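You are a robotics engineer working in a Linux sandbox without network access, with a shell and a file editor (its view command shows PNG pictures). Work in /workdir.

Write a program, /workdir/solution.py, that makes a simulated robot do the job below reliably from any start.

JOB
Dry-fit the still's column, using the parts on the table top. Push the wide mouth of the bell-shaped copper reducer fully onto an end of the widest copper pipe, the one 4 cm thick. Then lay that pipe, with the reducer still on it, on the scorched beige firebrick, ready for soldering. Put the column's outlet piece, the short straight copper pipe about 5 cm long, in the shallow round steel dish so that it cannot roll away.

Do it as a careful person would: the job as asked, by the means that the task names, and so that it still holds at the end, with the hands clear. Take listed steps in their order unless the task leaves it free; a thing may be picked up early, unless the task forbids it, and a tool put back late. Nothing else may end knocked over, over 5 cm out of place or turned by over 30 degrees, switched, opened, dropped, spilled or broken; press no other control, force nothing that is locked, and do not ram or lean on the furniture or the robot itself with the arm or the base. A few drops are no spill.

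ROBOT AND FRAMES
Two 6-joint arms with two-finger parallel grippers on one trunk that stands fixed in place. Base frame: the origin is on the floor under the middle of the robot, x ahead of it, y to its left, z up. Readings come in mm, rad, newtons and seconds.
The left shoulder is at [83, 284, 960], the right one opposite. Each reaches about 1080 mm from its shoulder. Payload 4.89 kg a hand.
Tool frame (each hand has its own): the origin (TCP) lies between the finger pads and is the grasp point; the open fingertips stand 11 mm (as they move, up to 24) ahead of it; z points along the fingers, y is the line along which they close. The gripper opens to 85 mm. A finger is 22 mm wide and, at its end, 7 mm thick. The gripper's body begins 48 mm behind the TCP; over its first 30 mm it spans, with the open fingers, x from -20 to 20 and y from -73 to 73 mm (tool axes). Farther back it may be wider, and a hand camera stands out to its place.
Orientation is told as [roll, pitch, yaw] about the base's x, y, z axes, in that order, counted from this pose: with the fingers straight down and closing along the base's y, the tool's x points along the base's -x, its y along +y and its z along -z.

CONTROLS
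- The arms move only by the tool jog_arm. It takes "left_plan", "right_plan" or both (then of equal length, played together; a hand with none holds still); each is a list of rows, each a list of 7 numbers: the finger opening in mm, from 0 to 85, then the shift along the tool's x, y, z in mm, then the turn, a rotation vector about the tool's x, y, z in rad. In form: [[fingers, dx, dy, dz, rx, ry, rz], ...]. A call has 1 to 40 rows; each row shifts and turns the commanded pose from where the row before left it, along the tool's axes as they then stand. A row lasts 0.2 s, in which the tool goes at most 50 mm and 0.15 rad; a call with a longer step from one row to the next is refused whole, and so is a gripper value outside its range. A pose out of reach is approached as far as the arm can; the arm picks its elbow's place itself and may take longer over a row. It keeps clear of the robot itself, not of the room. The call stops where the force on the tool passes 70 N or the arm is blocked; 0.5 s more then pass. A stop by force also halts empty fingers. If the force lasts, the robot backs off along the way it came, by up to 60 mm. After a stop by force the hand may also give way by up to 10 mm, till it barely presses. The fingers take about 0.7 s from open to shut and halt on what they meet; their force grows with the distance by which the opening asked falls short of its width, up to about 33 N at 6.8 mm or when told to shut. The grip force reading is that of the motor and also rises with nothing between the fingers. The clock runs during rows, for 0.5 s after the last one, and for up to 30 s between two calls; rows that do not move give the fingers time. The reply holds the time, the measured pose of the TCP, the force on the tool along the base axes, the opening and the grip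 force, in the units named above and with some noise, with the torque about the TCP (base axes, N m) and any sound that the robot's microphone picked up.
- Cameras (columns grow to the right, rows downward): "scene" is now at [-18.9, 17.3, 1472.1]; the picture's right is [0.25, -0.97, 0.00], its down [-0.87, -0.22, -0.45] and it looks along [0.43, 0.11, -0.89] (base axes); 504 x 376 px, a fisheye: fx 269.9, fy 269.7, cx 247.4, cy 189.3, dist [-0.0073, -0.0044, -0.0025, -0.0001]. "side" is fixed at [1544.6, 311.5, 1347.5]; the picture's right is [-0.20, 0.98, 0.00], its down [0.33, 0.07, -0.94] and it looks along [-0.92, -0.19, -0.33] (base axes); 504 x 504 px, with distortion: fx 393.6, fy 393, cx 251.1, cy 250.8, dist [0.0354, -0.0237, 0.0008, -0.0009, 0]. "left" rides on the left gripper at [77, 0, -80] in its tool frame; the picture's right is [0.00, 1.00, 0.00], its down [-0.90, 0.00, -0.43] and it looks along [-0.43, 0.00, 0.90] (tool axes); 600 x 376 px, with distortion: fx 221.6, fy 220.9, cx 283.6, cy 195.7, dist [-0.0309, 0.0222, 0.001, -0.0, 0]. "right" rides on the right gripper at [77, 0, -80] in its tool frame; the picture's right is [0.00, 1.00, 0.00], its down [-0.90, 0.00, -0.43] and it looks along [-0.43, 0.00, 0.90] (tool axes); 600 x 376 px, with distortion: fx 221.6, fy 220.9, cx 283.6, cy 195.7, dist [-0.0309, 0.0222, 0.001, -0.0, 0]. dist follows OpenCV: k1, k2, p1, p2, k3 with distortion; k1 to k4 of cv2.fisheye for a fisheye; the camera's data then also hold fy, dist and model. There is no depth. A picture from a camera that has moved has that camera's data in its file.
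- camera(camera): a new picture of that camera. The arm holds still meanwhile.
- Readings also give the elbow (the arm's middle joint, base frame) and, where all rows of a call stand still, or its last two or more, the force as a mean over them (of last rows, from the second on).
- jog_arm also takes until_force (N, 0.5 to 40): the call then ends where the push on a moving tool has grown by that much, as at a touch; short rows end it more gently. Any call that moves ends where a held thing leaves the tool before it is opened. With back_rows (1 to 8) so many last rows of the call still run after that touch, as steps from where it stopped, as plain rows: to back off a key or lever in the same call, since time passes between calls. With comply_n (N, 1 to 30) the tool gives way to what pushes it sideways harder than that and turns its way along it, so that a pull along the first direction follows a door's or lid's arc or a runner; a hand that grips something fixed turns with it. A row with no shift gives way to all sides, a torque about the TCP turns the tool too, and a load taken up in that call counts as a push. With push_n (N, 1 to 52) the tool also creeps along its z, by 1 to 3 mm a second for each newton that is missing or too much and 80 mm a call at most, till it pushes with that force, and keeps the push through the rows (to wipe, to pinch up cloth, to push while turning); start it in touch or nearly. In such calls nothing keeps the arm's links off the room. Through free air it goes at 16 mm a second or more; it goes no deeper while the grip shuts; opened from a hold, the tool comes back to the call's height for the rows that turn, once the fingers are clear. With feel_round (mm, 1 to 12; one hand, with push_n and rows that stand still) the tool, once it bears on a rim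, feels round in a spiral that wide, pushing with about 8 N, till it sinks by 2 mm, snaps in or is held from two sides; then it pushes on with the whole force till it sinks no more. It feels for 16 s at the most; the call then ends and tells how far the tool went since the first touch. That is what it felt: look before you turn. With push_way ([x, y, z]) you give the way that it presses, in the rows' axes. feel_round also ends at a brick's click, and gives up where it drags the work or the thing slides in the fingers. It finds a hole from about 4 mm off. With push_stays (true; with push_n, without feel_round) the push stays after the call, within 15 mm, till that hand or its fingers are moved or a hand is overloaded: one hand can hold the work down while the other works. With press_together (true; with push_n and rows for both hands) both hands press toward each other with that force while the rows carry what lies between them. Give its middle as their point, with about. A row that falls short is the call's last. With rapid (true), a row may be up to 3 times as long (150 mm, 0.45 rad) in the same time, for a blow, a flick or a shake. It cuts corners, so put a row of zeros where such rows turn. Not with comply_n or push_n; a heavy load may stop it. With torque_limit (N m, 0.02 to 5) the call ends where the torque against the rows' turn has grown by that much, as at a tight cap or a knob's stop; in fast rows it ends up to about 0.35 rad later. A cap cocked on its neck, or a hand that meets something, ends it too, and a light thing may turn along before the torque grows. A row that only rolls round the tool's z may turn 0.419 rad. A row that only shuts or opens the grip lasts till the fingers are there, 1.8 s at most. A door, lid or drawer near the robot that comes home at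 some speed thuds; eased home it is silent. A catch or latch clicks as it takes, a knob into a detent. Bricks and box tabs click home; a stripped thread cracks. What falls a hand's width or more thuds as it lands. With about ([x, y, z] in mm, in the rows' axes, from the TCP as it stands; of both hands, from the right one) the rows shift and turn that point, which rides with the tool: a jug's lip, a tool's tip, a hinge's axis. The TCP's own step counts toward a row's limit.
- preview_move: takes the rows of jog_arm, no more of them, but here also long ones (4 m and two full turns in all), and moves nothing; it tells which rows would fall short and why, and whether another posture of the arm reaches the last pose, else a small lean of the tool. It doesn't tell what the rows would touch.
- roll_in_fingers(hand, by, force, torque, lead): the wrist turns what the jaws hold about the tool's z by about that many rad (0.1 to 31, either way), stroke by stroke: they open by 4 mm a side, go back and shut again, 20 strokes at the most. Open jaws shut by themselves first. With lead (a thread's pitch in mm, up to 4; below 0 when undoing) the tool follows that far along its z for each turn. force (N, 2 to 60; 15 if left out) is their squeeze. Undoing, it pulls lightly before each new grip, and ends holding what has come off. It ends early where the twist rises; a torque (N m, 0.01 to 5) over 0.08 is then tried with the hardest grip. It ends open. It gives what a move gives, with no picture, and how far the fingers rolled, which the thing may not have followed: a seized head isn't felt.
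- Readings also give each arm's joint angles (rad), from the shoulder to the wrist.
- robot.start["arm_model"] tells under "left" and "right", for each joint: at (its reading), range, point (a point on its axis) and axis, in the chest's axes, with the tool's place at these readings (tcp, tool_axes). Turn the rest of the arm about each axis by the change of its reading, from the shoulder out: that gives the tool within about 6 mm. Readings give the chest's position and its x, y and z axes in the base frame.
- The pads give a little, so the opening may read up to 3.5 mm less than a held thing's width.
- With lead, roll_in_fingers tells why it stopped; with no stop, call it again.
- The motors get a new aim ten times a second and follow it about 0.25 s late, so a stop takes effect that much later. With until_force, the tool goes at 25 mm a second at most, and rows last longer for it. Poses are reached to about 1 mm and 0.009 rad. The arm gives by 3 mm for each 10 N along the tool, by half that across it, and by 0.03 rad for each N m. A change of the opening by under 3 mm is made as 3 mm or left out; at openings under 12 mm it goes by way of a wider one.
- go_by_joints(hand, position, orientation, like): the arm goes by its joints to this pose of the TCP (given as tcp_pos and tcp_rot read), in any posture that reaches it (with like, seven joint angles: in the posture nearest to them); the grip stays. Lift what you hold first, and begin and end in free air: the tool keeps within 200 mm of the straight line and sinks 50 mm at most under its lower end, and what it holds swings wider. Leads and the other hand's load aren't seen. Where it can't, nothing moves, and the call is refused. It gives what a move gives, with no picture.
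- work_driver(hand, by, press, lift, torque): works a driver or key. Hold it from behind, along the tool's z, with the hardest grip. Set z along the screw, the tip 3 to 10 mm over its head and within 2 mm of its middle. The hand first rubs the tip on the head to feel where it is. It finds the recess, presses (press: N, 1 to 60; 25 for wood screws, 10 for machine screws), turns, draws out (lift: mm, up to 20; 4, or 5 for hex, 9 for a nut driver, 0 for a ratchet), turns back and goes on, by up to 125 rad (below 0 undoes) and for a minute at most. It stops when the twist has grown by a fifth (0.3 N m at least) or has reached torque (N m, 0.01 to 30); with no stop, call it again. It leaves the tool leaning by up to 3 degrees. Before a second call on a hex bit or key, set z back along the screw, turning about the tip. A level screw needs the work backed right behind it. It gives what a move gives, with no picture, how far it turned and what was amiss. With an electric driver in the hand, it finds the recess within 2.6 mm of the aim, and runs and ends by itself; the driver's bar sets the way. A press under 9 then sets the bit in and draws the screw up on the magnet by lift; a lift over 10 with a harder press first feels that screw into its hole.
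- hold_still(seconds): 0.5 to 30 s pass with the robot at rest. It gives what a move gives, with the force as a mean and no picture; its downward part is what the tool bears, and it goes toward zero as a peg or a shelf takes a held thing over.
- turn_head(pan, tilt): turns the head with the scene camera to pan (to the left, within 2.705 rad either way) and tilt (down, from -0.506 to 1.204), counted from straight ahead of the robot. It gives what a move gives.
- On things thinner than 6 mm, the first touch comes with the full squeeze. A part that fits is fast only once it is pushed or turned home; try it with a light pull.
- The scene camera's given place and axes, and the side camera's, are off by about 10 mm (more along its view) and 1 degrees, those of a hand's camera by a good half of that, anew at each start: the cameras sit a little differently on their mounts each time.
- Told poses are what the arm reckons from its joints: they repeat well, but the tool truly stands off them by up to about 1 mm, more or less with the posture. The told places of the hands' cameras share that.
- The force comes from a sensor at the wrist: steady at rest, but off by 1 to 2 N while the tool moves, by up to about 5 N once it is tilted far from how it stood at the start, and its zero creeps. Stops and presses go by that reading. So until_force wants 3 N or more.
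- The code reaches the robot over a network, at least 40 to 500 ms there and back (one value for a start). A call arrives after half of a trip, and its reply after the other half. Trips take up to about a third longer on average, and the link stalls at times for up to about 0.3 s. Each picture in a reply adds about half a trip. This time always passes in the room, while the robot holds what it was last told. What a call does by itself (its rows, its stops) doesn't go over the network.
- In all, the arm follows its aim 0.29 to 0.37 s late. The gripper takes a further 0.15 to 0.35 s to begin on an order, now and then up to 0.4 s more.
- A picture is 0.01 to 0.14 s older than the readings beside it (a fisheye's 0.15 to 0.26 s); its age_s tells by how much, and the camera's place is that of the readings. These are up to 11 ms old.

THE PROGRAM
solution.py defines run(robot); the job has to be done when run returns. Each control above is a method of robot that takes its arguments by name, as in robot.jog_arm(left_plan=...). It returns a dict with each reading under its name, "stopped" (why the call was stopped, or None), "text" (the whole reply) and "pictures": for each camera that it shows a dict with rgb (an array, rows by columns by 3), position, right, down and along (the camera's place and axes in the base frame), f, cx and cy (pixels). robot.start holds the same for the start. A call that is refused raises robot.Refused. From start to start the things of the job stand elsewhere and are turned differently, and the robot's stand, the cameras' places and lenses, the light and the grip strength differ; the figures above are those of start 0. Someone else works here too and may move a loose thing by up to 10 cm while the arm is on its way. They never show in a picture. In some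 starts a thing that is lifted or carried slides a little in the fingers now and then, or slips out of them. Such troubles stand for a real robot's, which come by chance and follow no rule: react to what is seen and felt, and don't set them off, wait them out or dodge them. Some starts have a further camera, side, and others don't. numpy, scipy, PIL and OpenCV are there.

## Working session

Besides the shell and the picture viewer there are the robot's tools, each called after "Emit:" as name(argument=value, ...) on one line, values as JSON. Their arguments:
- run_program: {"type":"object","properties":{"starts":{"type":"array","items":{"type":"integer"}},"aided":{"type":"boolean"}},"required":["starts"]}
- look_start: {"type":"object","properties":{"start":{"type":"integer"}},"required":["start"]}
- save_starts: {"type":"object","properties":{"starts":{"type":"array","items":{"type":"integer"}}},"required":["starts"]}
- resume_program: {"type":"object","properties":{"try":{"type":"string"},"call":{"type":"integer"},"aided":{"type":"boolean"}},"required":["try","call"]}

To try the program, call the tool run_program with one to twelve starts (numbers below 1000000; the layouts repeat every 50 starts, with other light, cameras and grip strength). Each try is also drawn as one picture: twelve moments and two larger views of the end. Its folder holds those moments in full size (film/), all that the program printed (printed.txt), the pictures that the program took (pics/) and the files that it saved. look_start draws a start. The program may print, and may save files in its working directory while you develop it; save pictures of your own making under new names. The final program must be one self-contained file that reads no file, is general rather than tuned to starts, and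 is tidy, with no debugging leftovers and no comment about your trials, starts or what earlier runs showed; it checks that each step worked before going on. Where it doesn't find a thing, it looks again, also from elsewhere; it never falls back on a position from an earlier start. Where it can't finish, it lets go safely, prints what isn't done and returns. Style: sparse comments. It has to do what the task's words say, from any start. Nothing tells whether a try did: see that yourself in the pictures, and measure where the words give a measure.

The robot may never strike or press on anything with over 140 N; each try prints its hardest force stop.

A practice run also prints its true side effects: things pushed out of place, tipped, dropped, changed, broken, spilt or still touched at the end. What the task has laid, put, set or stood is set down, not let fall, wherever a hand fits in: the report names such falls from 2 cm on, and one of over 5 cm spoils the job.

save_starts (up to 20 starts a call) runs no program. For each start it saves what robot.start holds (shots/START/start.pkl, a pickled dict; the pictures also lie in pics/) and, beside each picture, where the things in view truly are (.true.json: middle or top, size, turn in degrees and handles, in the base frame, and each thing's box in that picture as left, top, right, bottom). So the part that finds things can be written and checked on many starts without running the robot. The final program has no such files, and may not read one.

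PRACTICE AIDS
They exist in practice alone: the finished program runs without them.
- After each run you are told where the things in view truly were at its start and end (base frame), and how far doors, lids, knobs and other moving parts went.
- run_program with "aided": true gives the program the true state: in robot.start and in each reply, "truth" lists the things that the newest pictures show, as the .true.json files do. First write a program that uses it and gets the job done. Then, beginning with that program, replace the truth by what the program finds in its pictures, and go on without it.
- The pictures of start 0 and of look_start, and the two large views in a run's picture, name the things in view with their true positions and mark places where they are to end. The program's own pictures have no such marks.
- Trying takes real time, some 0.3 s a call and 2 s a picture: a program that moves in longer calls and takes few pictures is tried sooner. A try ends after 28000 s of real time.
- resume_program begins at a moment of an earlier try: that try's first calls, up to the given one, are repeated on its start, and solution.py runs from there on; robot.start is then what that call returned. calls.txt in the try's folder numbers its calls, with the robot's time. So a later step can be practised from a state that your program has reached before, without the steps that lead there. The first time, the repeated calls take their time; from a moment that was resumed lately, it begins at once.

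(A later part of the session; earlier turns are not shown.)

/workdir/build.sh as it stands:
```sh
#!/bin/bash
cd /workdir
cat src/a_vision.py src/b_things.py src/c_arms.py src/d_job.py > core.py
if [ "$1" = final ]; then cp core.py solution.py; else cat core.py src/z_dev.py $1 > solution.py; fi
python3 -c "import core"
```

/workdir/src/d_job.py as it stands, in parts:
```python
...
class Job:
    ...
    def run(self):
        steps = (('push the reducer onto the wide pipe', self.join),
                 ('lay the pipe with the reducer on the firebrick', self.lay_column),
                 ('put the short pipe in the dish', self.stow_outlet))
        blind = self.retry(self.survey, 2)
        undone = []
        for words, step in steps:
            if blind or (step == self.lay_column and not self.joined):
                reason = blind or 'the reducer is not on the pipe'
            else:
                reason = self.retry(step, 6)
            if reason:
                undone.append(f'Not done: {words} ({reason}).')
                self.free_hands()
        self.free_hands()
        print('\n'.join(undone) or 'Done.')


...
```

View /workdir/tmp/a.png

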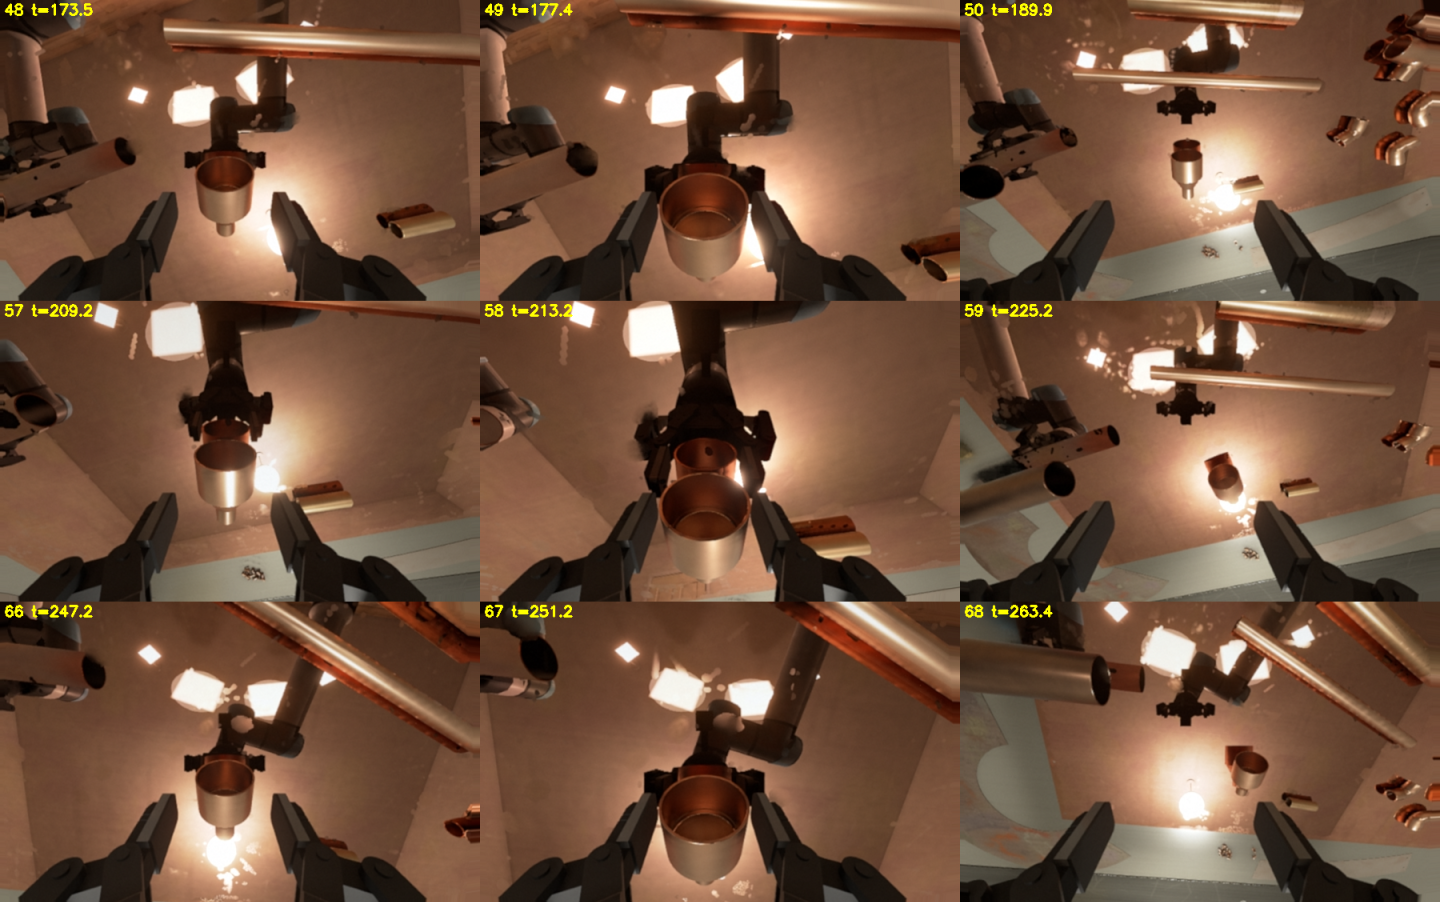

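```bash
cd /workdir && sed -i 's/reason = self.retry(step, 6)/reason = self.retry(step, 9)/' src/d_job.py && ./build.sh; cat summ.py
```

```text
import sys,glob,re
for d in sorted(glob.glob(f'runs/{sys.argv[1]}_start*'), key=lambda s:int(s.split('start')[1])):
    L=open(d+'/log.txt').read().split('\n')
    print('==',d, [l.split('->')[1][6:] for l in L if ' survey ' in l and '->' in l])
    out=[]
    for l in L:
        w=l.split()
        if len(w)<3: continue
        r=' '.join(w[2:])
        if r.startswith('settle'): m=re.match(r'settle (\D+) (\S+) \[([^\]]*)\]',r); out.append(f"{m[1][:5]}:{m[2]}")
        elif r.startswith('search'): m=re.findall(r'\((-?\d\.\d+),\[([\d.-]+), ([\d.-]+)',r); out.append('S'+r.split(') ')[-1][:5]+':'+'/'.join(f'{a}@{float(x):.0f},{float(y):.0f}' for a,x,y in m))
        elif r.startswith('still_there'): out.append('st'+w[-4])
        elif r.startswith('press'): out.append('p'+w[5])
        elif r.startswith(('hook_on','push_home','lift')): out.append(w[2][:4]+':'+r.split('-> ')[1][0]+(' gf'+r.split('gf ')[1].split()[0] if 'gf' in r else ''))
        elif r.startswith(('heard','TROUBLE')): out.append(f'[{w[0]} {r[:70]}]')
        elif r.startswith('see_load') and 'False' in r: out.append('[load?]')
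        elif r.startswith('feel_to') and '-> True' in r and ' 5 ->' in r: out.append('[blocked]')
        elif r.startswith(('swing_clear','tip_over','take_by_ends')): out.append('['+w[2]+']')
    print(' '.join(out).replace('p4 p4 p5 ','').replace('heard: ',''))
```

Emit:
run_program(starts=[151,156,160,163,169,172,177,181,184,188])

```text
start 151: the program ran to its end; ended at 308 s after 146 calls; force stops 0; side effects: none; picture: runs/033_start151/film.png
truly, at the start (base frame, mm): wide copper pipe middle [703.0, -63.0, 911.0], turned -94.0 degrees; firebrick top [600.0, -430.0, 922.0], turned 90.0 degrees; short copper pipe middle [864.0, 180.0, 898.0], turned -5.0 degrees; steel parts dish middle [575.0, 410.0, 912.0], turned 91.0 degrees; copper tee middle [727.0, 413.0, 909.0], turned -40.0 degrees; medium copper pipe middle [626.0, 192.0, 901.0], turned -23.0 degrees; tenth bend of the large copper sheet middle [728.0, 368.0, 890.0], turned to -0.0 degrees (shut 0.0, open 45.0); ninth bend of the large copper sheet middle [728.0, 311.0, 890.0], turned to -0.0 degrees (shut 0.0, open 45.0); copper tee middle [752.0, 392.0, 902.0], turned -35.0 degrees; eleventh bend of the large copper sheet middle [728.0, 424.0, 890.0], turned to -0.0 degrees (shut 0.0, open 45.0); eighth bend of the large copper sheet middle [728.0, 254.0, 890.0], turned to -0.0 degrees (shut 0.0, open 45.0); twelfth bend of the large copper sheet middle [728.0, 481.0, 890.0], turned to -0.0 degrees (shut 0.0, open 45.0); seventh bend of the large copper sheet middle [728.0, 197.0, 890.0], turned to 0.0 degrees (shut 0.0, open 45.0); 29 cm thin copper pipe middle [688.0, 154.0, 898.0], turned -22.0 degrees; shallow copper elbow middle [818.0, 333.0, 900.0], turned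 -158.0 degrees; right-angle copper elbow middle [819.0, 419.0, 900.0], turned 28.0 degrees
truly, at the end (base frame, mm): wide copper pipe middle [599.0, -427.0, 942.0], turned -1.0 degrees; firebrick top [600.0, -430.0, 922.0], turned 90.0 degrees; short copper pipe middle [574.0, 409.0, 912.0], turned -6.0 degrees; steel parts dish middle [575.0, 410.0, 912.0], turned 91.0 degrees; firebrick middle [600.0, -430.0, 906.0], turned 90.0 degrees; copper reducer coupling middle [601.0, -266.0, 942.0], turned -1.0 degrees; copper tee middle [727.0, 413.0, 909.0], turned -40.0 degrees; eleventh bend of the large copper sheet middle [728.0, 424.0, 890.0], turned to 0.0 degrees (shut 0.0, open 45.0); twelfth bend of the large copper sheet middle [728.0, 481.0, 890.0], turned to -0.0 degrees (shut 0.0, open 45.0); flat copper ring middle [558.0, 626.0, 890.0], turned 90.0 degrees; tenth bend of the large copper sheet middle [728.0, 368.0, 890.0], turned to -0.0 degrees (shut 0.0, open 45.0); copper tee middle [752.0, 392.0, 902.0], turned -35.0 degrees; ninth bend of the large copper sheet middle [728.0, 311.0, 890.0], turned to -0.0 degrees (shut 0.0, open 45.0); medium copper pipe middle [626.0, 192.0, 901.0], turned -23.0 degrees; eighth bend of the large copper sheet middle [728.0, 254.0, 890.0], turned to -0.0 degrees (shut 0.0, open 45.0); right-angle copper elbow middle [819.0, 419.0, 900.0], turned 28.0 degrees
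truly, parts that move: tenth bend of the large copper sheet turns from 0 (shut) to 45 (open) degrees: -0 at the start, -0 to -0 on the way, -0 at the end; ninth bend of the large copper sheet turns from 0 (shut) to 45 (open) degrees: -0 at the start, -0 to -0 on the way, -0 at the end; eleventh bend of the large copper sheet turns from 0 (shut) to 45 (open) degrees: -0 at the start, -0 to -0 on the way, 0 at the end; eighth bend of the large copper sheet turns from 0 (shut) to 45 (open) degrees: -0 at the start, -0 to -0 on the way, -0 at the end; twelfth bend of the large copper sheet turns from 0 (shut) to 45 (open) degrees: -0 at the start, -0 to -0 on the way, -0 at the end; seventh bend of the large copper sheet turns from 0 (shut) to 45 (open) degrees: 0 at the start, 0 to 0 on the way, 0 at the end; sixth bend of the large copper sheet turns from 0 (shut) to 45 (open) degrees: 0 at the start, 0 to 0 on the way, 0 at the end; fifth bend of the large copper sheet turns from 0 (shut) to 45 (open) degrees: -0 at the start, -0 to -0 on the way, -0 at the end
Done.

start 156: the program ran to its end; ended at 257 s after 158 calls; force stops 0; side effects: none; picture: runs/033_start156/film.png
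truly, at the start (base frame, mm): wide copper pipe middle [703.0, 38.0, 911.0], turned -94.0 degrees; firebrick top [600.0, -330.0, 922.0], turned 90.0 degrees; short copper pipe middle [864.0, 280.0, 898.0], turned -5.0 degrees; steel parts dish middle [581.0, 516.0, 912.0], turned -20.0 degrees; medium copper pipe middle [626.0, 292.0, 901.0], turned -23.0 degrees; 29 cm thin copper pipe middle [688.0, 254.0, 898.0], turned -22.0 degrees; seventh bend of the large copper sheet middle [727.0, 298.0, 890.0], turned to 0.0 degrees (shut 0.0, open 45.0); eighth bend of the large copper sheet middle [727.0, 354.0, 890.0], turned to -0.0 degrees (shut 0.0, open 45.0); large copper sheet middle [727.0, 241.0, 890.0], turned 90.0 degrees; ninth bend of the large copper sheet middle [727.0, 411.0, 890.0], turned to -0.0 degrees (shut 0.0, open 45.0); sixth bend of the large copper sheet middle [728.0, 184.0, 890.0], turned to 0.0 degrees (shut 0.0, open 45.0); tenth bend of the large copper sheet middle [727.0, 468.0, 890.0], turned to -0.0 degrees (shut 0.0, open 45.0); fifth bend of the large copper sheet middle [728.0, 128.0, 890.0], turned to -0.0 degrees (shut 0.0, open 45.0); copper reducer coupling middle [774.0, 114.0, 911.0], turned -109.0 degrees; copper tee middle [752.0, 492.0, 902.0], turned -35.0 degrees; copper tee middle [726.0, 513.0, 909.0], turned -40.0 degrees
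truly, at the end (base frame, mm): wide copper pipe middle [601.0, -327.0, 942.0], turned 0.0 degrees; firebrick top [600.0, -330.0, 922.0], turned 90.0 degrees; short copper pipe middle [581.0, 515.0, 912.0], turned -3.0 degrees; steel parts dish middle [581.0, 516.0, 912.0], turned -20.0 degrees; firebrick middle [600.0, -330.0, 906.0], turned 90.0 degrees; medium copper pipe middle [626.0, 292.0, 902.0], turned -23.0 degrees; ninth bend of the large copper sheet middle [727.0, 411.0, 890.0], turned to -0.0 degrees (shut 0.0, open 45.0); tenth bend of the large copper sheet middle [727.0, 468.0, 890.0], turned to -0.0 degrees (shut 0.0, open 45.0); copper tee middle [729.0, 511.0, 909.0], turned -39.0 degrees; eighth bend of the large copper sheet middle [727.0, 354.0, 890.0], turned to -0.0 degrees (shut 0.0, open 45.0); copper tee middle [752.0, 492.0, 902.0], turned -35.0 degrees; eleventh bend of the large copper sheet middle [727.0, 524.0, 890.0], turned to -0.0 degrees (shut 0.0, open 45.0); 29 cm thin copper pipe middle [688.0, 254.0, 899.0], turned -22.0 degrees; seventh bend of the large copper sheet middle [727.0, 298.0, 890.0], turned to 0.0 degrees (shut 0.0, open 45.0); copper reducer coupling middle [602.0, -167.0, 942.0], turned 0.0 degrees; twelfth bend of the large copper sheet middle [727.0, 581.0, 890.0], turned to -0.0 degrees (shut 0.0, open 45.0)
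truly, parts that move: seventh bend of the large copper sheet turns from 0 (shut) to 45 (open) degrees: 0 at the start, 0 to 0 on the way, 0 at the end; eighth bend of the large copper sheet turns from 0 (shut) to 45 (open) degrees: -0 at the start, -0 to -0 on the way, -0 at the end; ninth bend of the large copper sheet turns from 0 (shut) to 45 (open) degrees: -0 at the start, -0 to -0 on the way, -0 at the end; sixth bend of the large copper sheet turns from 0 (shut) to 45 (open) degrees: 0 at the start, 0 to 0 on the way, 0 at the end; tenth bend of the large copper sheet turns from 0 (shut) to 45 (open) degrees: -0 at the start, -0 to -0 on the way, -0 at the end; fifth bend of the large copper sheet turns from 0 (shut) to 45 (open) degrees: -0 at the start, -0 to -0 on the way, -0 at the end; fourth bend of the large copper sheet turns from 0 (shut) to 45 (open) degrees: -0 at the start, -0 to -0 on the way, 0 at the end; third bend of the large copper sheet turns from 0 (shut) to 45 (open) degrees: 0 at the start, 0 to 0 on the way, -0 at the end
Done.

start 160: the program ran to its end; ended at 231 s after 145 calls; force stops 0; side effects: none; picture: runs/033_start160/film.png
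truly, at the start (base frame, mm): wide copper pipe middle [653.0, -13.0, 911.0], turned -94.0 degrees; firebrick top [550.0, -380.0, 922.0], turned 90.0 degrees; short copper pipe middle [814.0, 230.0, 898.0], turned -5.0 degrees; steel parts dish middle [535.0, 473.0, 912.0], turned 74.0 degrees; copper tee middle [677.0, 463.0, 909.0], turned -40.0 degrees; ninth bend of the large copper sheet middle [678.0, 361.0, 890.0], turned to -0.0 degrees (shut 0.0, open 45.0); copper tee middle [702.0, 442.0, 902.0], turned -35.0 degrees; tenth bend of the large copper sheet middle [678.0, 418.0, 890.0], turned to -0.0 degrees (shut 0.0, open 45.0); eighth bend of the large copper sheet middle [678.0, 304.0, 890.0], turned to -0.0 degrees (shut 0.0, open 45.0); eleventh bend of the large copper sheet middle [678.0, 474.0, 890.0], turned to -0.0 degrees (shut 0.0, open 45.0); medium copper pipe middle [576.0, 242.0, 901.0], turned -23.0 degrees; shallow copper elbow middle [768.0, 383.0, 900.0], turned -158.0 degrees; seventh bend of the large copper sheet middle [678.0, 247.0, 890.0], turned to 0.0 degrees (shut 0.0, open 45.0); right-angle copper elbow middle [769.0, 469.0, 900.0], turned 28.0 degrees; twelfth bend of the large copper sheet middle [678.0, 531.0, 890.0], turned to -0.0 degrees (shut 0.0, open 45.0); 29 cm thin copper pipe middle [638.0, 204.0, 898.0], turned -22.0 degrees
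truly, at the end (base frame, mm): wide copper pipe middle [550.0, -376.0, 942.0], turned -1.0 degrees; firebrick top [550.0, -380.0, 922.0], turned 90.0 degrees; short copper pipe middle [535.0, 473.0, 912.0], turned -2.0 degrees; steel parts dish middle [535.0, 473.0, 912.0], turned 74.0 degrees; firebrick middle [550.0, -380.0, 906.0], turned 90.0 degrees; copper tee middle [677.0, 463.0, 909.0], turned -40.0 degrees; tenth bend of the large copper sheet middle [678.0, 418.0, 890.0], turned to -0.0 degrees (shut 0.0, open 45.0); copper tee middle [702.0, 442.0, 902.0], turned -35.0 degrees; eleventh bend of the large copper sheet middle [678.0, 474.0, 890.0], turned to -0.0 degrees (shut 0.0, open 45.0); ninth bend of the large copper sheet middle [678.0, 361.0, 890.0], turned to -0.0 degrees (shut 0.0, open 45.0); copper reducer coupling middle [553.0, -216.0, 942.0], turned -1.0 degrees; twelfth bend of the large copper sheet middle [678.0, 531.0, 890.0], turned to -0.0 degrees (shut 0.0, open 45.0); medium copper pipe middle [576.0, 242.0, 901.0], turned -23.0 degrees; eighth bend of the large copper sheet middle [678.0, 304.0, 890.0], turned to -0.0 degrees (shut 0.0, open 45.0); right-angle copper elbow middle [769.0, 469.0, 900.0], turned 28.0 degrees; shallow copper elbow middle [768.0, 383.0, 900.0], turned -158.0 degrees
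truly, parts that move: ninth bend of the large copper sheet turns from 0 (shut) to 45 (open) degrees: -0 at the start, -0 to -0 on the way, -0 at the end; tenth bend of the large copper sheet turns from 0 (shut) to 45 (open) degrees: -0 at the start, -0 to -0 on the way, -0 at the end; eighth bend of the large copper sheet turns from 0 (shut) to 45 (open) degrees: -0 at the start, -0 to -0 on the way, -0 at the end; eleventh bend of the large copper sheet turns from 0 (shut) to 45 (open) degrees: -0 at the start, -0 to -0 on the way, -0 at the end; seventh bend of the large copper sheet turns from 0 (shut) to 45 (open) degrees: 0 at the start, 0 to 0 on the way, 0 at the end; twelfth bend of the large copper sheet turns from 0 (shut) to 45 (open) degrees: -0 at the start, -0 to -0 on the way, -0 at the end; sixth bend of the large copper sheet turns from 0 (shut) to 45 (open) degrees: 0 at the start, 0 to 0 on the way, 0 at the end; fifth bend of the large copper sheet turns from 0 (shut) to 45 (open) degrees: -0 at the start, -0 to -0 on the way, -0 at the end
Done.

start 163: the program ran to its end; ended at 286 s after 149 calls; force stops 0; side effects: none; picture: runs/033_start163/film.png
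truly, at the start (base frame, mm): wide copper pipe middle [703.0, -63.0, 911.0], turned -94.0 degrees; firebrick top [600.0, -430.0, 922.0], turned 90.0 degrees; short copper pipe middle [864.0, 180.0, 898.0], turned -5.0 degrees; steel parts dish middle [569.0, 435.0, 912.0], turned 88.0 degrees; medium copper pipe middle [626.0, 192.0, 901.0], turned -23.0 degrees; ninth bend of the large copper sheet middle [728.0, 311.0, 890.0], turned to -0.0 degrees (shut 0.0, open 45.0); eighth bend of the large copper sheet middle [728.0, 254.0, 890.0], turned to -0.0 degrees (shut 0.0, open 45.0); tenth bend of the large copper sheet middle [728.0, 368.0, 890.0], turned to -0.0 degrees (shut 0.0, open 45.0); copper tee middle [727.0, 413.0, 909.0], turned -40.0 degrees; copper tee middle [752.0, 392.0, 902.0], turned -35.0 degrees; 29 cm thin copper pipe middle [688.0, 154.0, 898.0], turned -22.0 degrees; seventh bend of the large copper sheet middle [728.0, 197.0, 890.0], turned to 0.0 degrees (shut 0.0, open 45.0); eleventh bend of the large copper sheet middle [728.0, 424.0, 890.0], turned to -0.0 degrees (shut 0.0, open 45.0); first bend of the large copper sheet middle [728.0, -200.0, 890.0], turned to -0.0 degrees (shut 0.0, open 45.0); second bend of the large copper sheet middle [728.0, -143.0, 890.0], turned to -0.0 degrees (shut 0.0, open 45.0); large copper sheet middle [728.0, 141.0, 890.0], turned 90.0 degrees
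truly, at the end (base frame, mm): wide copper pipe middle [599.0, -427.0, 942.0], turned 0.0 degrees; firebrick top [600.0, -430.0, 922.0], turned 90.0 degrees; short copper pipe middle [568.0, 433.0, 912.0], turned -7.0 degrees; steel parts dish middle [569.0, 435.0, 912.0], turned 88.0 degrees; firebrick middle [600.0, -430.0, 906.0], turned 90.0 degrees; copper reducer coupling middle [599.0, -266.0, 942.0], turned 0.0 degrees; copper tee middle [727.0, 413.0, 909.0], turned -40.0 degrees; eleventh bend of the large copper sheet middle [728.0, 424.0, 890.0], turned to -0.0 degrees (shut 0.0, open 45.0); twelfth bend of the large copper sheet middle [728.0, 481.0, 890.0], turned to -0.0 degrees (shut 0.0, open 45.0); flat copper ring middle [558.0, 626.0, 890.0], turned 90.0 degrees; tenth bend of the large copper sheet middle [728.0, 368.0, 890.0], turned to -0.0 degrees (shut 0.0, open 45.0); copper tee middle [752.0, 392.0, 902.0], turned -35.0 degrees; ninth bend of the large copper sheet middle [728.0, 311.0, 890.0], turned to -0.0 degrees (shut 0.0, open 45.0); medium copper pipe middle [626.0, 192.0, 901.0], turned -23.0 degrees; eighth bend of the large copper sheet middle [728.0, 254.0, 890.0], turned to -0.0 degrees (shut 0.0, open 45.0); right-angle copper elbow middle [819.0, 419.0, 900.0], turned 28.0 degrees
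truly, parts that move: ninth bend of the large copper sheet turns from 0 (shut) to 45 (open) degrees: -0 at the start, -0 to -0 on the way, -0 at the end; eighth bend of the large copper sheet turns from 0 (shut) to 45 (open) degrees: -0 at the start, -0 to -0 on the way, -0 at the end; tenth bend of the large copper sheet turns from 0 (shut) to 45 (open) degrees: -0 at the start, -0 to -0 on the way, -0 at the end; seventh bend of the large copper sheet turns from 0 (shut) to 45 (open) degrees: 0 at the start, 0 to 0 on the way, 0 at the end; eleventh bend of the large copper sheet turns from 0 (shut) to 45 (open) degrees: -0 at the start, -0 to -0 on the way, -0 at the end; first bend of the large copper sheet turns from 0 (shut) to 45 (open) degrees: -0 at the start, -0 to -0 on the way, -0 at the end; second bend of the large copper sheet turns from 0 (shut) to 45 (open) degrees: -0 at the start, -0 to -0 on the way, -0 at the end; sixth bend of the large copper sheet turns from 0 (shut) to 45 (open) degrees: 0 at the start, 0 to 0 on the way, 0 at the end
Done.

start 169: the program ran to its end; ended at 271 s after 152 calls; force stops 0; side effects: none; picture: runs/033_start169/film.png
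truly, at the start (base frame, mm): wide copper pipe middle [703.0, -12.0, 911.0], turned -94.0 degrees; firebrick top [600.0, -380.0, 922.0], turned 90.0 degrees; short copper pipe middle [864.0, 230.0, 898.0], turned -5.0 degrees; steel parts dish middle [588.0, 465.0, 912.0], turned -14.0 degrees; medium copper pipe middle [626.0, 242.0, 901.0], turned -23.0 degrees; ninth bend of the large copper sheet middle [727.0, 361.0, 890.0], turned to -0.0 degrees (shut 0.0, open 45.0); copper tee middle [726.0, 463.0, 909.0], turned -40.0 degrees; tenth bend of the large copper sheet middle [727.0, 418.0, 890.0], turned to -0.0 degrees (shut 0.0, open 45.0); eighth bend of the large copper sheet middle [727.0, 304.0, 890.0], turned to -0.0 degrees (shut 0.0, open 45.0); copper tee middle [752.0, 442.0, 902.0], turned -35.0 degrees; 29 cm thin copper pipe middle [688.0, 204.0, 898.0], turned -22.0 degrees; eleventh bend of the large copper sheet middle [727.0, 475.0, 890.0], turned to -0.0 degrees (shut 0.0, open 45.0); seventh bend of the large copper sheet middle [727.0, 248.0, 890.0], turned to 0.0 degrees (shut 0.0, open 45.0); twelfth bend of the large copper sheet middle [727.0, 531.0, 890.0], turned to -0.0 degrees (shut 0.0, open 45.0); large copper sheet middle [728.0, 191.0, 890.0], turned 90.0 degrees; shallow copper elbow middle [817.0, 383.0, 900.0], turned -158.0 degrees
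truly, at the end (base frame, mm): wide copper pipe middle [599.0, -378.0, 942.0], turned 0.0 degrees; firebrick top [600.0, -380.0, 922.0], turned 90.0 degrees; short copper pipe middle [588.0, 465.0, 912.0], turned -5.0 degrees; steel parts dish middle [588.0, 465.0, 912.0], turned -14.0 degrees; firebrick middle [600.0, -380.0, 906.0], turned 90.0 degrees; copper reducer coupling middle [599.0, -218.0, 942.0], turned 0.0 degrees; copper tee middle [726.0, 463.0, 909.0], turned -40.0 degrees; tenth bend of the large copper sheet middle [727.0, 418.0, 890.0], turned to -0.0 degrees (shut 0.0, open 45.0); eleventh bend of the large copper sheet middle [727.0, 475.0, 890.0], turned to -0.0 degrees (shut 0.0, open 45.0); medium copper pipe middle [626.0, 242.0, 901.0], turned -23.0 degrees; copper tee middle [752.0, 442.0, 902.0], turned -35.0 degrees; ninth bend of the large copper sheet middle [727.0, 361.0, 890.0], turned to -0.0 degrees (shut 0.0, open 45.0); twelfth bend of the large copper sheet middle [727.0, 531.0, 890.0], turned to -0.0 degrees (shut 0.0, open 45.0); eighth bend of the large copper sheet middle [727.0, 304.0, 890.0], turned to -0.0 degrees (shut 0.0, open 45.0); flat copper ring middle [558.0, 676.0, 890.0], turned 90.0 degrees; seventh bend of the large copper sheet middle [727.0, 248.0, 890.0], turned to 0.0 degrees (shut 0.0, open 45.0)
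truly, parts that move: ninth bend of the large copper sheet turns from 0 (shut) to 45 (open) degrees: -0 at the start, -0 to -0 on the way, -0 at the end; tenth bend of the large copper sheet turns from 0 (shut) to 45 (open) degrees: -0 at the start, -0 to -0 on the way, -0 at the end; eighth bend of the large copper sheet turns from 0 (shut) to 45 (open) degrees: -0 at the start, -0 to -0 on the way, -0 at the end; eleventh bend of the large copper sheet turns from 0 (shut) to 45 (open) degrees: -0 at the start, -0 to -0 on the way, -0 at the end; seventh bend of the large copper sheet turns from 0 (shut) to 45 (open) degrees: 0 at the start, 0 to 0 on the way, 0 at the end; twelfth bend of the large copper sheet turns from 0 (shut) to 45 (open) degrees: -0 at the start, -0 to -0 on the way, -0 at the end; sixth bend of the large copper sheet turns from 0 (shut) to 45 (open) degrees: 0 at the start, 0 to 0 on the way, 0 at the end; fifth bend of the large copper sheet turns from 0 (shut) to 45 (open) degrees: -0 at the start, -0 to -0 on the way, -0 at the end
Done.

start 172: the program ran to its end; ended at 285 s after 191 calls; force stops 0; side effects: none; picture: runs/033_start172/film.png
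truly, at the start (base frame, mm): wide copper pipe middle [703.0, -13.0, 911.0], turned -94.0 degrees; firebrick top [600.0, -380.0, 922.0], turned 90.0 degrees; short copper pipe middle [864.0, 230.0, 898.0], turned -5.0 degrees; steel parts dish middle [600.0, 447.0, 912.0], turned -180.0 degrees; medium copper pipe middle [626.0, 242.0, 901.0], turned -23.0 degrees; 29 cm thin copper pipe middle [688.0, 204.0, 898.0], turned -22.0 degrees; seventh bend of the large copper sheet middle [728.0, 247.0, 890.0], turned to 0.0 degrees (shut 0.0, open 45.0); eighth bend of the large copper sheet middle [728.0, 304.0, 890.0], turned to -0.0 degrees (shut 0.0, open 45.0); large copper sheet middle [728.0, 191.0, 890.0], turned 90.0 degrees; ninth bend of the large copper sheet middle [728.0, 361.0, 890.0], turned to -0.0 degrees (shut 0.0, open 45.0); sixth bend of the large copper sheet middle [728.0, 134.0, 890.0], turned to 0.0 degrees (shut 0.0, open 45.0); tenth bend of the large copper sheet middle [728.0, 418.0, 890.0], turned to -0.0 degrees (shut 0.0, open 45.0); copper tee middle [727.0, 463.0, 909.0], turned -40.0 degrees; copper tee middle [752.0, 442.0, 902.0], turned -35.0 degrees; fifth bend of the large copper sheet middle [728.0, 77.0, 890.0], turned to -0.0 degrees (shut 0.0, open 45.0); eleventh bend of the large copper sheet middle [728.0, 474.0, 890.0], turned to -0.0 degrees (shut 0.0, open 45.0)
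truly, at the end (base frame, mm): wide copper pipe middle [600.0, -376.0, 942.0], turned 180.0 degrees; firebrick top [600.0, -380.0, 922.0], turned 90.0 degrees; short copper pipe middle [599.0, 447.0, 912.0], turned -7.0 degrees; steel parts dish middle [600.0, 447.0, 912.0], turned -180.0 degrees; firebrick middle [600.0, -380.0, 906.0], turned 90.0 degrees; copper reducer coupling middle [600.0, -216.0, 942.0], turned 0.0 degrees; copper tee middle [729.0, 461.0, 909.0], turned -39.0 degrees; tenth bend of the large copper sheet middle [728.0, 417.0, 890.0], turned to -0.0 degrees (shut 0.0, open 45.0); eleventh bend of the large copper sheet middle [728.0, 474.0, 890.0], turned to 0.0 degrees (shut 0.0, open 45.0); medium copper pipe middle [626.0, 242.0, 902.0], turned -23.0 degrees; copper tee middle [752.0, 441.0, 902.0], turned -35.0 degrees; ninth bend of the large copper sheet middle [728.0, 361.0, 890.0], turned to -0.0 degrees (shut 0.0, open 45.0); twelfth bend of the large copper sheet middle [728.0, 531.0, 890.0], turned to -0.0 degrees (shut 0.0, open 45.0); eighth bend of the large copper sheet middle [728.0, 304.0, 890.0], turned to -0.0 degrees (shut 0.0, open 45.0); flat copper ring middle [558.0, 676.0, 890.0], turned 90.0 degrees; seventh bend of the large copper sheet middle [728.0, 247.0, 890.0], turned to 0.0 degrees (shut 0.0, open 45.0)
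truly, parts that move: seventh bend of the large copper sheet turns from 0 (shut) to 45 (open) degrees: 0 at the start, 0 to 0 on the way, 0 at the end; eighth bend of the large copper sheet turns from 0 (shut) to 45 (open) degrees: -0 at the start, -0 to -0 on the way, -0 at the end; ninth bend of the large copper sheet turns from 0 (shut) to 45 (open) degrees: -0 at the start, -0 to -0 on the way, -0 at the end; sixth bend of the large copper sheet turns from 0 (shut) to 45 (open) degrees: 0 at the start, 0 to 0 on the way, 0 at the end; tenth bend of the large copper sheet turns from 0 (shut) to 45 (open) degrees: -0 at the start, -0 to -0 on the way, -0 at the end; fifth bend of the large copper sheet turns from 0 (shut) to 45 (open) degrees: -0 at the start, -0 to -0 on the way, -0 at the end; eleventh bend of the large copper sheet turns from 0 (shut) to 45 (open) degrees: -0 at the start, -0 to -0 on the way, 0 at the end; fourth bend of the large copper sheet turns from 0 (shut) to 45 (open) degrees: -0 at the start, -0 to -0 on the way, 0 at the end
TROUBLE 236.7 set_down the short pipe slipped out of the fingers
Done.

start 177: the program ran to its end; ended at 373 s after 192 calls; force stops 0; side effects: none; picture: runs/033_start177/film.png
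truly, at the start (base frame, mm): wide copper pipe middle [703.0, -13.0, 911.0], turned -94.0 degrees; firebrick top [600.0, -380.0, 922.0], turned 90.0 degrees; short copper pipe middle [864.0, 230.0, 898.0], turned -5.0 degrees; steel parts dish middle [582.0, 484.0, 912.0], turned 95.0 degrees; medium copper pipe middle [626.0, 242.0, 901.0], turned -23.0 degrees; 29 cm thin copper pipe middle [688.0, 204.0, 898.0], turned -22.0 degrees; ninth bend of the large copper sheet middle [728.0, 361.0, 890.0], turned to -0.0 degrees (shut 0.0, open 45.0); eighth bend of the large copper sheet middle [728.0, 304.0, 890.0], turned to -0.0 degrees (shut 0.0, open 45.0); tenth bend of the large copper sheet middle [728.0, 418.0, 890.0], turned to -0.0 degrees (shut 0.0, open 45.0); seventh bend of the large copper sheet middle [728.0, 247.0, 890.0], turned to 0.0 degrees (shut 0.0, open 45.0); copper tee middle [727.0, 463.0, 909.0], turned -40.0 degrees; copper tee middle [752.0, 442.0, 902.0], turned -35.0 degrees; eleventh bend of the large copper sheet middle [728.0, 474.0, 890.0], turned to -0.0 degrees (shut 0.0, open 45.0); large copper sheet middle [728.0, 191.0, 890.0], turned 90.0 degrees; shallow copper elbow middle [818.0, 383.0, 900.0], turned -158.0 degrees; twelfth bend of the large copper sheet middle [728.0, 531.0, 890.0], turned to -0.0 degrees (shut 0.0, open 45.0)
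truly, at the end (base frame, mm): wide copper pipe middle [599.0, -377.0, 942.0], turned 0.0 degrees; firebrick top [600.0, -380.0, 922.0], turned 90.0 degrees; short copper pipe middle [585.0, 484.0, 913.0], turned -177.0 degrees; steel parts dish middle [582.0, 484.0, 912.0], turned 95.0 degrees; firebrick middle [600.0, -380.0, 906.0], turned 90.0 degrees; copper reducer coupling middle [599.0, -216.0, 942.0], turned 0.0 degrees; copper tee middle [727.0, 463.0, 909.0], turned -40.0 degrees; tenth bend of the large copper sheet middle [728.0, 418.0, 890.0], turned to -0.0 degrees (shut 0.0, open 45.0); eleventh bend of the large copper sheet middle [728.0, 474.0, 890.0], turned to -0.0 degrees (shut 0.0, open 45.0); copper tee middle [752.0, 442.0, 902.0], turned -35.0 degrees; medium copper pipe middle [626.0, 242.0, 901.0], turned -23.0 degrees; ninth bend of the large copper sheet middle [728.0, 361.0, 890.0], turned to -0.0 degrees (shut 0.0, open 45.0); twelfth bend of the large copper sheet middle [728.0, 531.0, 890.0], turned to -0.0 degrees (shut 0.0, open 45.0); eighth bend of the large copper sheet middle [728.0, 304.0, 890.0], turned to -0.0 degrees (shut 0.0, open 45.0); flat copper ring middle [558.0, 676.0, 890.0], turned 90.0 degrees; seventh bend of the large copper sheet middle [728.0, 247.0, 890.0], turned to 0.0 degrees (shut 0.0, open 45.0)
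truly, parts that move: ninth bend of the large copper sheet turns from 0 (shut) to 45 (open) degrees: -0 at the start, -0 to -0 on the way, -0 at the end; eighth bend of the large copper sheet turns from 0 (shut) to 45 (open) degrees: -0 at the start, -0 to -0 on the way, -0 at the end; tenth bend of the large copper sheet turns from 0 (shut) to 45 (open) degrees: -0 at the start, -0 to -0 on the way, -0 at the end; seventh bend of the large copper sheet turns from 0 (shut) to 45 (open) degrees: 0 at the start, 0 to 0 on the way, 0 at the end; eleventh bend of the large copper sheet turns from 0 (shut) to 45 (open) degrees: -0 at the start, -0 to -0 on the way, -0 at the end; twelfth bend of the large copper sheet turns from 0 (shut) to 45 (open) degrees: -0 at the start, -0 to -0 on the way, -0 at the end; sixth bend of the large copper sheet turns from 0 (shut) to 45 (open) degrees: 0 at the start, 0 to 0 on the way, 0 at the end; fifth bend of the large copper sheet turns from 0 (shut) to 45 (open) degrees: -0 at the start, -0 to -0 on the way, -0 at the end
TROUBLE 135.2 lift the reducer slipped out of the fingers
Done.

start 181: the program ran to its end; ended at 390 s after 186 calls; force stops 0; side effects: none; picture: runs/033_start181/film.png
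truly, at the start (base frame, mm): wide copper pipe middle [703.0, -13.0, 911.0], turned -94.0 degrees; firebrick top [600.0, -380.0, 922.0], turned 90.0 degrees; short copper pipe middle [864.0, 230.0, 898.0], turned -5.0 degrees; steel parts dish middle [576.0, 464.0, 912.0], turned 16.0 degrees; medium copper pipe middle [626.0, 242.0, 901.0], turned -23.0 degrees; 29 cm thin copper pipe middle [688.0, 204.0, 898.0], turned -22.0 degrees; seventh bend of the large copper sheet middle [728.0, 247.0, 890.0], turned to 0.0 degrees (shut 0.0, open 45.0); eighth bend of the large copper sheet middle [728.0, 304.0, 890.0], turned to -0.0 degrees (shut 0.0, open 45.0); large copper sheet middle [728.0, 191.0, 890.0], turned 90.0 degrees; ninth bend of the large copper sheet middle [728.0, 361.0, 890.0], turned to -0.0 degrees (shut 0.0, open 45.0); sixth bend of the large copper sheet middle [728.0, 134.0, 890.0], turned to 0.0 degrees (shut 0.0, open 45.0); tenth bend of the large copper sheet middle [728.0, 418.0, 890.0], turned to -0.0 degrees (shut 0.0, open 45.0); copper tee middle [727.0, 463.0, 909.0], turned -40.0 degrees; copper tee middle [752.0, 442.0, 902.0], turned -35.0 degrees; fifth bend of the large copper sheet middle [728.0, 77.0, 890.0], turned to -0.0 degrees (shut 0.0, open 45.0); eleventh bend of the large copper sheet middle [728.0, 474.0, 890.0], turned to -0.0 degrees (shut 0.0, open 45.0)
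truly, at the end (base frame, mm): wide copper pipe middle [599.0, -376.0, 942.0], turned 0.0 degrees; firebrick top [600.0, -380.0, 922.0], turned 90.0 degrees; short copper pipe middle [575.0, 463.0, 912.0], turned -7.0 degrees; steel parts dish middle [576.0, 464.0, 912.0], turned 16.0 degrees; firebrick middle [600.0, -380.0, 906.0], turned 90.0 degrees; copper reducer coupling middle [598.0, -214.0, 942.0], turned 0.0 degrees; copper tee middle [727.0, 463.0, 909.0], turned -40.0 degrees; tenth bend of the large copper sheet middle [728.0, 418.0, 890.0], turned to -0.0 degrees (shut 0.0, open 45.0); eleventh bend of the large copper sheet middle [728.0, 474.0, 890.0], turned to -0.0 degrees (shut 0.0, open 45.0); copper tee middle [752.0, 442.0, 902.0], turned -35.0 degrees; medium copper pipe middle [626.0, 242.0, 901.0], turned -23.0 degrees; ninth bend of the large copper sheet middle [728.0, 361.0, 890.0], turned to -0.0 degrees (shut 0.0, open 45.0); twelfth bend of the large copper sheet middle [728.0, 531.0, 890.0], turned to -0.0 degrees (shut 0.0, open 45.0); eighth bend of the large copper sheet middle [728.0, 304.0, 890.0], turned to -0.0 degrees (shut 0.0, open 45.0); flat copper ring middle [558.0, 676.0, 890.0], turned 90.0 degrees; seventh bend of the large copper sheet middle [728.0, 247.0, 890.0], turned to 0.0 degrees (shut 0.0, open 45.0)
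truly, parts that move: seventh bend of the large copper sheet turns from 0 (shut) to 45 (open) degrees: 0 at the start, 0 to 0 on the way, 0 at the end; eighth bend of the large copper sheet turns from 0 (shut) to 45 (open) degrees: -0 at the start, -0 to -0 on the way, -0 at the end; ninth bend of the large copper sheet turns from 0 (shut) to 45 (open) degrees: -0 at the start, -0 to -0 on the way, -0 at the end; sixth bend of the large copper sheet turns from 0 (shut) to 45 (open) degrees: 0 at the start, 0 to 0 on the way, 0 at the end; tenth bend of the large copper sheet turns from 0 (shut) to 45 (open) degrees: -0 at the start, -0 to -0 on the way, -0 at the end; fifth bend of the large copper sheet turns from 0 (shut) to 45 (open) degrees: -0 at the start, -0 to -0 on the way, -0 at the end; eleventh bend of the large copper sheet turns from 0 (shut) to 45 (open) degrees: -0 at the start, -0 to -0 on the way, -0 at the end; fourth bend of the large copper sheet turns from 0 (shut) to 45 (open) degrees: -0 at the start, -0 to -0 on the way, -0 at the end
Done.

start 184: the program ran to its end; ended at 330 s after 186 calls; force stops 0; side effects: none; picture: runs/033_start184/film.png
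truly, at the start (base frame, mm): wide copper pipe middle [703.0, -13.0, 911.0], turned -94.0 degrees; firebrick top [600.0, -380.0, 922.0], turned 90.0 degrees; short copper pipe middle [864.0, 230.0, 898.0], turned -5.0 degrees; steel parts dish middle [590.0, 451.0, 912.0], turned 81.0 degrees; medium copper pipe middle [626.0, 242.0, 901.0], turned -23.0 degrees; firebrick middle [600.0, -380.0, 906.0], turned 90.0 degrees; first bend of the large copper sheet middle [728.0, -150.0, 890.0], turned to -0.0 degrees (shut 0.0, open 45.0); 29 cm thin copper pipe middle [688.0, 204.0, 898.0], turned -22.0 degrees; second bend of the large copper sheet middle [728.0, -93.0, 890.0], turned to -0.0 degrees (shut 0.0, open 45.0); eighth bend of the large copper sheet middle [728.0, 304.0, 890.0], turned to -0.0 degrees (shut 0.0, open 45.0); seventh bend of the large copper sheet middle [728.0, 247.0, 890.0], turned to 0.0 degrees (shut 0.0, open 45.0); ninth bend of the large copper sheet middle [728.0, 361.0, 890.0], turned to -0.0 degrees (shut 0.0, open 45.0); third bend of the large copper sheet middle [728.0, -36.0, 890.0], turned to 0.0 degrees (shut 0.0, open 45.0); large copper sheet middle [728.0, 191.0, 890.0], turned 90.0 degrees; tenth bend of the large copper sheet middle [728.0, 418.0, 890.0], turned to -0.0 degrees (shut 0.0, open 45.0); copper tee middle [727.0, 463.0, 909.0], turned -40.0 degrees
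truly, at the end (base frame, mm): wide copper pipe middle [599.0, -377.0, 942.0], turned 0.0 degrees; firebrick top [600.0, -380.0, 922.0], turned 90.0 degrees; short copper pipe middle [590.0, 450.0, 912.0], turned -6.0 degrees; steel parts dish middle [590.0, 451.0, 912.0], turned 81.0 degrees; firebrick middle [600.0, -380.0, 906.0], turned 90.0 degrees; copper reducer coupling middle [599.0, -217.0, 942.0], turned 0.0 degrees; copper tee middle [729.0, 461.0, 909.0], turned -39.0 degrees; tenth bend of the large copper sheet middle [728.0, 417.0, 890.0], turned to -0.0 degrees (shut 0.0, open 45.0); eleventh bend of the large copper sheet middle [728.0, 474.0, 890.0], turned to 0.0 degrees (shut 0.0, open 45.0); copper tee middle [752.0, 441.0, 902.0], turned -35.0 degrees; medium copper pipe middle [626.0, 242.0, 902.0], turned -23.0 degrees; ninth bend of the large copper sheet middle [728.0, 361.0, 890.0], turned to 0.0 degrees (shut 0.0, open 45.0); twelfth bend of the large copper sheet middle [728.0, 531.0, 890.0], turned to -0.0 degrees (shut 0.0, open 45.0); eighth bend of the large copper sheet middle [727.0, 304.0, 890.0], turned to -0.0 degrees (shut 0.0, open 45.0); flat copper ring middle [558.0, 676.0, 890.0], turned 90.0 degrees; seventh bend of the large copper sheet middle [727.0, 247.0, 890.0], turned to 0.0 degrees (shut 0.0, open 45.0)
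truly, parts that move: first bend of the large copper sheet turns from 0 (shut) to 45 (open) degrees: -0 at the start, -0 to -0 on the way, -0 at the end; second bend of the large copper sheet turns from 0 (shut) to 45 (open) degrees: -0 at the start, -0 to -0 on the way, -0 at the end; eighth bend of the large copper sheet turns from 0 (shut) to 45 (open) degrees: -0 at the start, -0 to -0 on the way, -0 at the end; seventh bend of the large copper sheet turns from 0 (shut) to 45 (open) degrees: 0 at the start, 0 to 0 on the way, 0 at the end; ninth bend of the large copper sheet turns from 0 (shut) to 45 (open) degrees: -0 at the start, -0 to -0 on the way, 0 at the end; third bend of the large copper sheet turns from 0 (shut) to 45 (open) degrees: 0 at the start, 0 to 0 on the way, -0 at the end; tenth bend of the large copper sheet turns from 0 (shut) to 45 (open) degrees: -0 at the start, -0 to -0 on the way, -0 at the end; sixth bend of the large copper sheet turns from 0 (shut) to 45 (open) degrees: 0 at the start, 0 to 0 on the way, 0 at the end
TROUBLE 113.4 lift the wide pipe slipped out of the fingers
Done.

start 188: the program ran to its end; ended at 267 s after 159 calls; force stops 0; side effects: none; picture: runs/033_start188/film.png
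truly, at the start (base frame, mm): wide copper pipe middle [703.0, -13.0, 911.0], turned -94.0 degrees; firebrick top [600.0, -380.0, 922.0], turned 90.0 degrees; short copper pipe middle [864.0, 230.0, 898.0], turned -5.0 degrees; steel parts dish middle [592.0, 476.0, 912.0], turned -92.0 degrees; firebrick middle [600.0, -380.0, 906.0], turned 90.0 degrees; medium copper pipe middle [626.0, 242.0, 901.0], turned -23.0 degrees; first bend of the large copper sheet middle [728.0, -150.0, 890.0], turned to -0.0 degrees (shut 0.0, open 45.0); second bend of the large copper sheet middle [728.0, -93.0, 890.0], turned to -0.0 degrees (shut 0.0, open 45.0); 29 cm thin copper pipe middle [688.0, 204.0, 898.0], turned -22.0 degrees; third bend of the large copper sheet middle [728.0, -36.0, 890.0], turned to 0.0 degrees (shut 0.0, open 45.0); seventh bend of the large copper sheet middle [728.0, 247.0, 890.0], turned to 0.0 degrees (shut 0.0, open 45.0); large copper sheet middle [728.0, 191.0, 890.0], turned 90.0 degrees; eighth bend of the large copper sheet middle [728.0, 304.0, 890.0], turned to -0.0 degrees (shut 0.0, open 45.0); sixth bend of the large copper sheet middle [728.0, 134.0, 890.0], turned to 0.0 degrees (shut 0.0, open 45.0); fourth bend of the large copper sheet middle [728.0, 21.0, 890.0], turned to -0.0 degrees (shut 0.0, open 45.0); ninth bend of the large copper sheet middle [728.0, 361.0, 890.0], turned to -0.0 degrees (shut 0.0, open 45.0)
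truly, at the end (base frame, mm): wide copper pipe middle [600.0, -377.0, 942.0], turned 0.0 degrees; firebrick top [600.0, -380.0, 922.0], turned 90.0 degrees; short copper pipe middle [591.0, 476.0, 912.0], turned -5.0 degrees; steel parts dish middle [592.0, 476.0, 912.0], turned -91.0 degrees; firebrick middle [600.0, -380.0, 906.0], turned 90.0 degrees; copper reducer coupling middle [600.0, -216.0, 942.0], turned 0.0 degrees; copper tee middle [727.0, 463.0, 909.0], turned -40.0 degrees; tenth bend of the large copper sheet middle [728.0, 418.0, 890.0], turned to -0.0 degrees (shut 0.0, open 45.0); eleventh bend of the large copper sheet middle [728.0, 474.0, 890.0], turned to -0.0 degrees (shut 0.0, open 45.0); copper tee middle [752.0, 442.0, 902.0], turned -35.0 degrees; medium copper pipe middle [626.0, 242.0, 901.0], turned -23.0 degrees; ninth bend of the large copper sheet middle [728.0, 361.0, 890.0], turned to -0.0 degrees (shut 0.0, open 45.0); twelfth bend of the large copper sheet middle [728.0, 531.0, 890.0], turned to -0.0 degrees (shut 0.0, open 45.0); eighth bend of the large copper sheet middle [728.0, 304.0, 890.0], turned to -0.0 degrees (shut 0.0, open 45.0); flat copper ring middle [558.0, 676.0, 890.0], turned 90.0 degrees; seventh bend of the large copper sheet middle [728.0, 247.0, 890.0], turned to 0.0 degrees (shut 0.0, open 45.0)
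truly, parts that move: first bend of the large copper sheet turns from 0 (shut) to 45 (open) degrees: -0 at the start, -0 to -0 on the way, -0 at the end; second bend of the large copper sheet turns from 0 (shut) to 45 (open) degrees: -0 at the start, -0 to -0 on the way, -0 at the end; third bend of the large copper sheet turns from 0 (shut) to 45 (open) degrees: 0 at the start, 0 to 0 on the way, 0 at the end; seventh bend of the large copper sheet turns from 0 (shut) to 45 (open) degrees: 0 at the start, 0 to 0 on the way, 0 at the end; eighth bend of the large copper sheet turns from 0 (shut) to 45 (open) degrees: -0 at the start, -0 to -0 on the way, -0 at the end; sixth bend of the large copper sheet turns from 0 (shut) to 45 (open) degrees: 0 at the start, 0 to 0 on the way, 0 at the end; fourth bend of the large copper sheet turns from 0 (shut) to 45 (open) degrees: -0 at the start, -0 to -0 on the way, -0 at the end; ninth bend of the large copper sheet turns from 0 (shut) to 45 (open) degrees: -0 at the start, -0 to -0 on the way, -0 at the end
Done.
```

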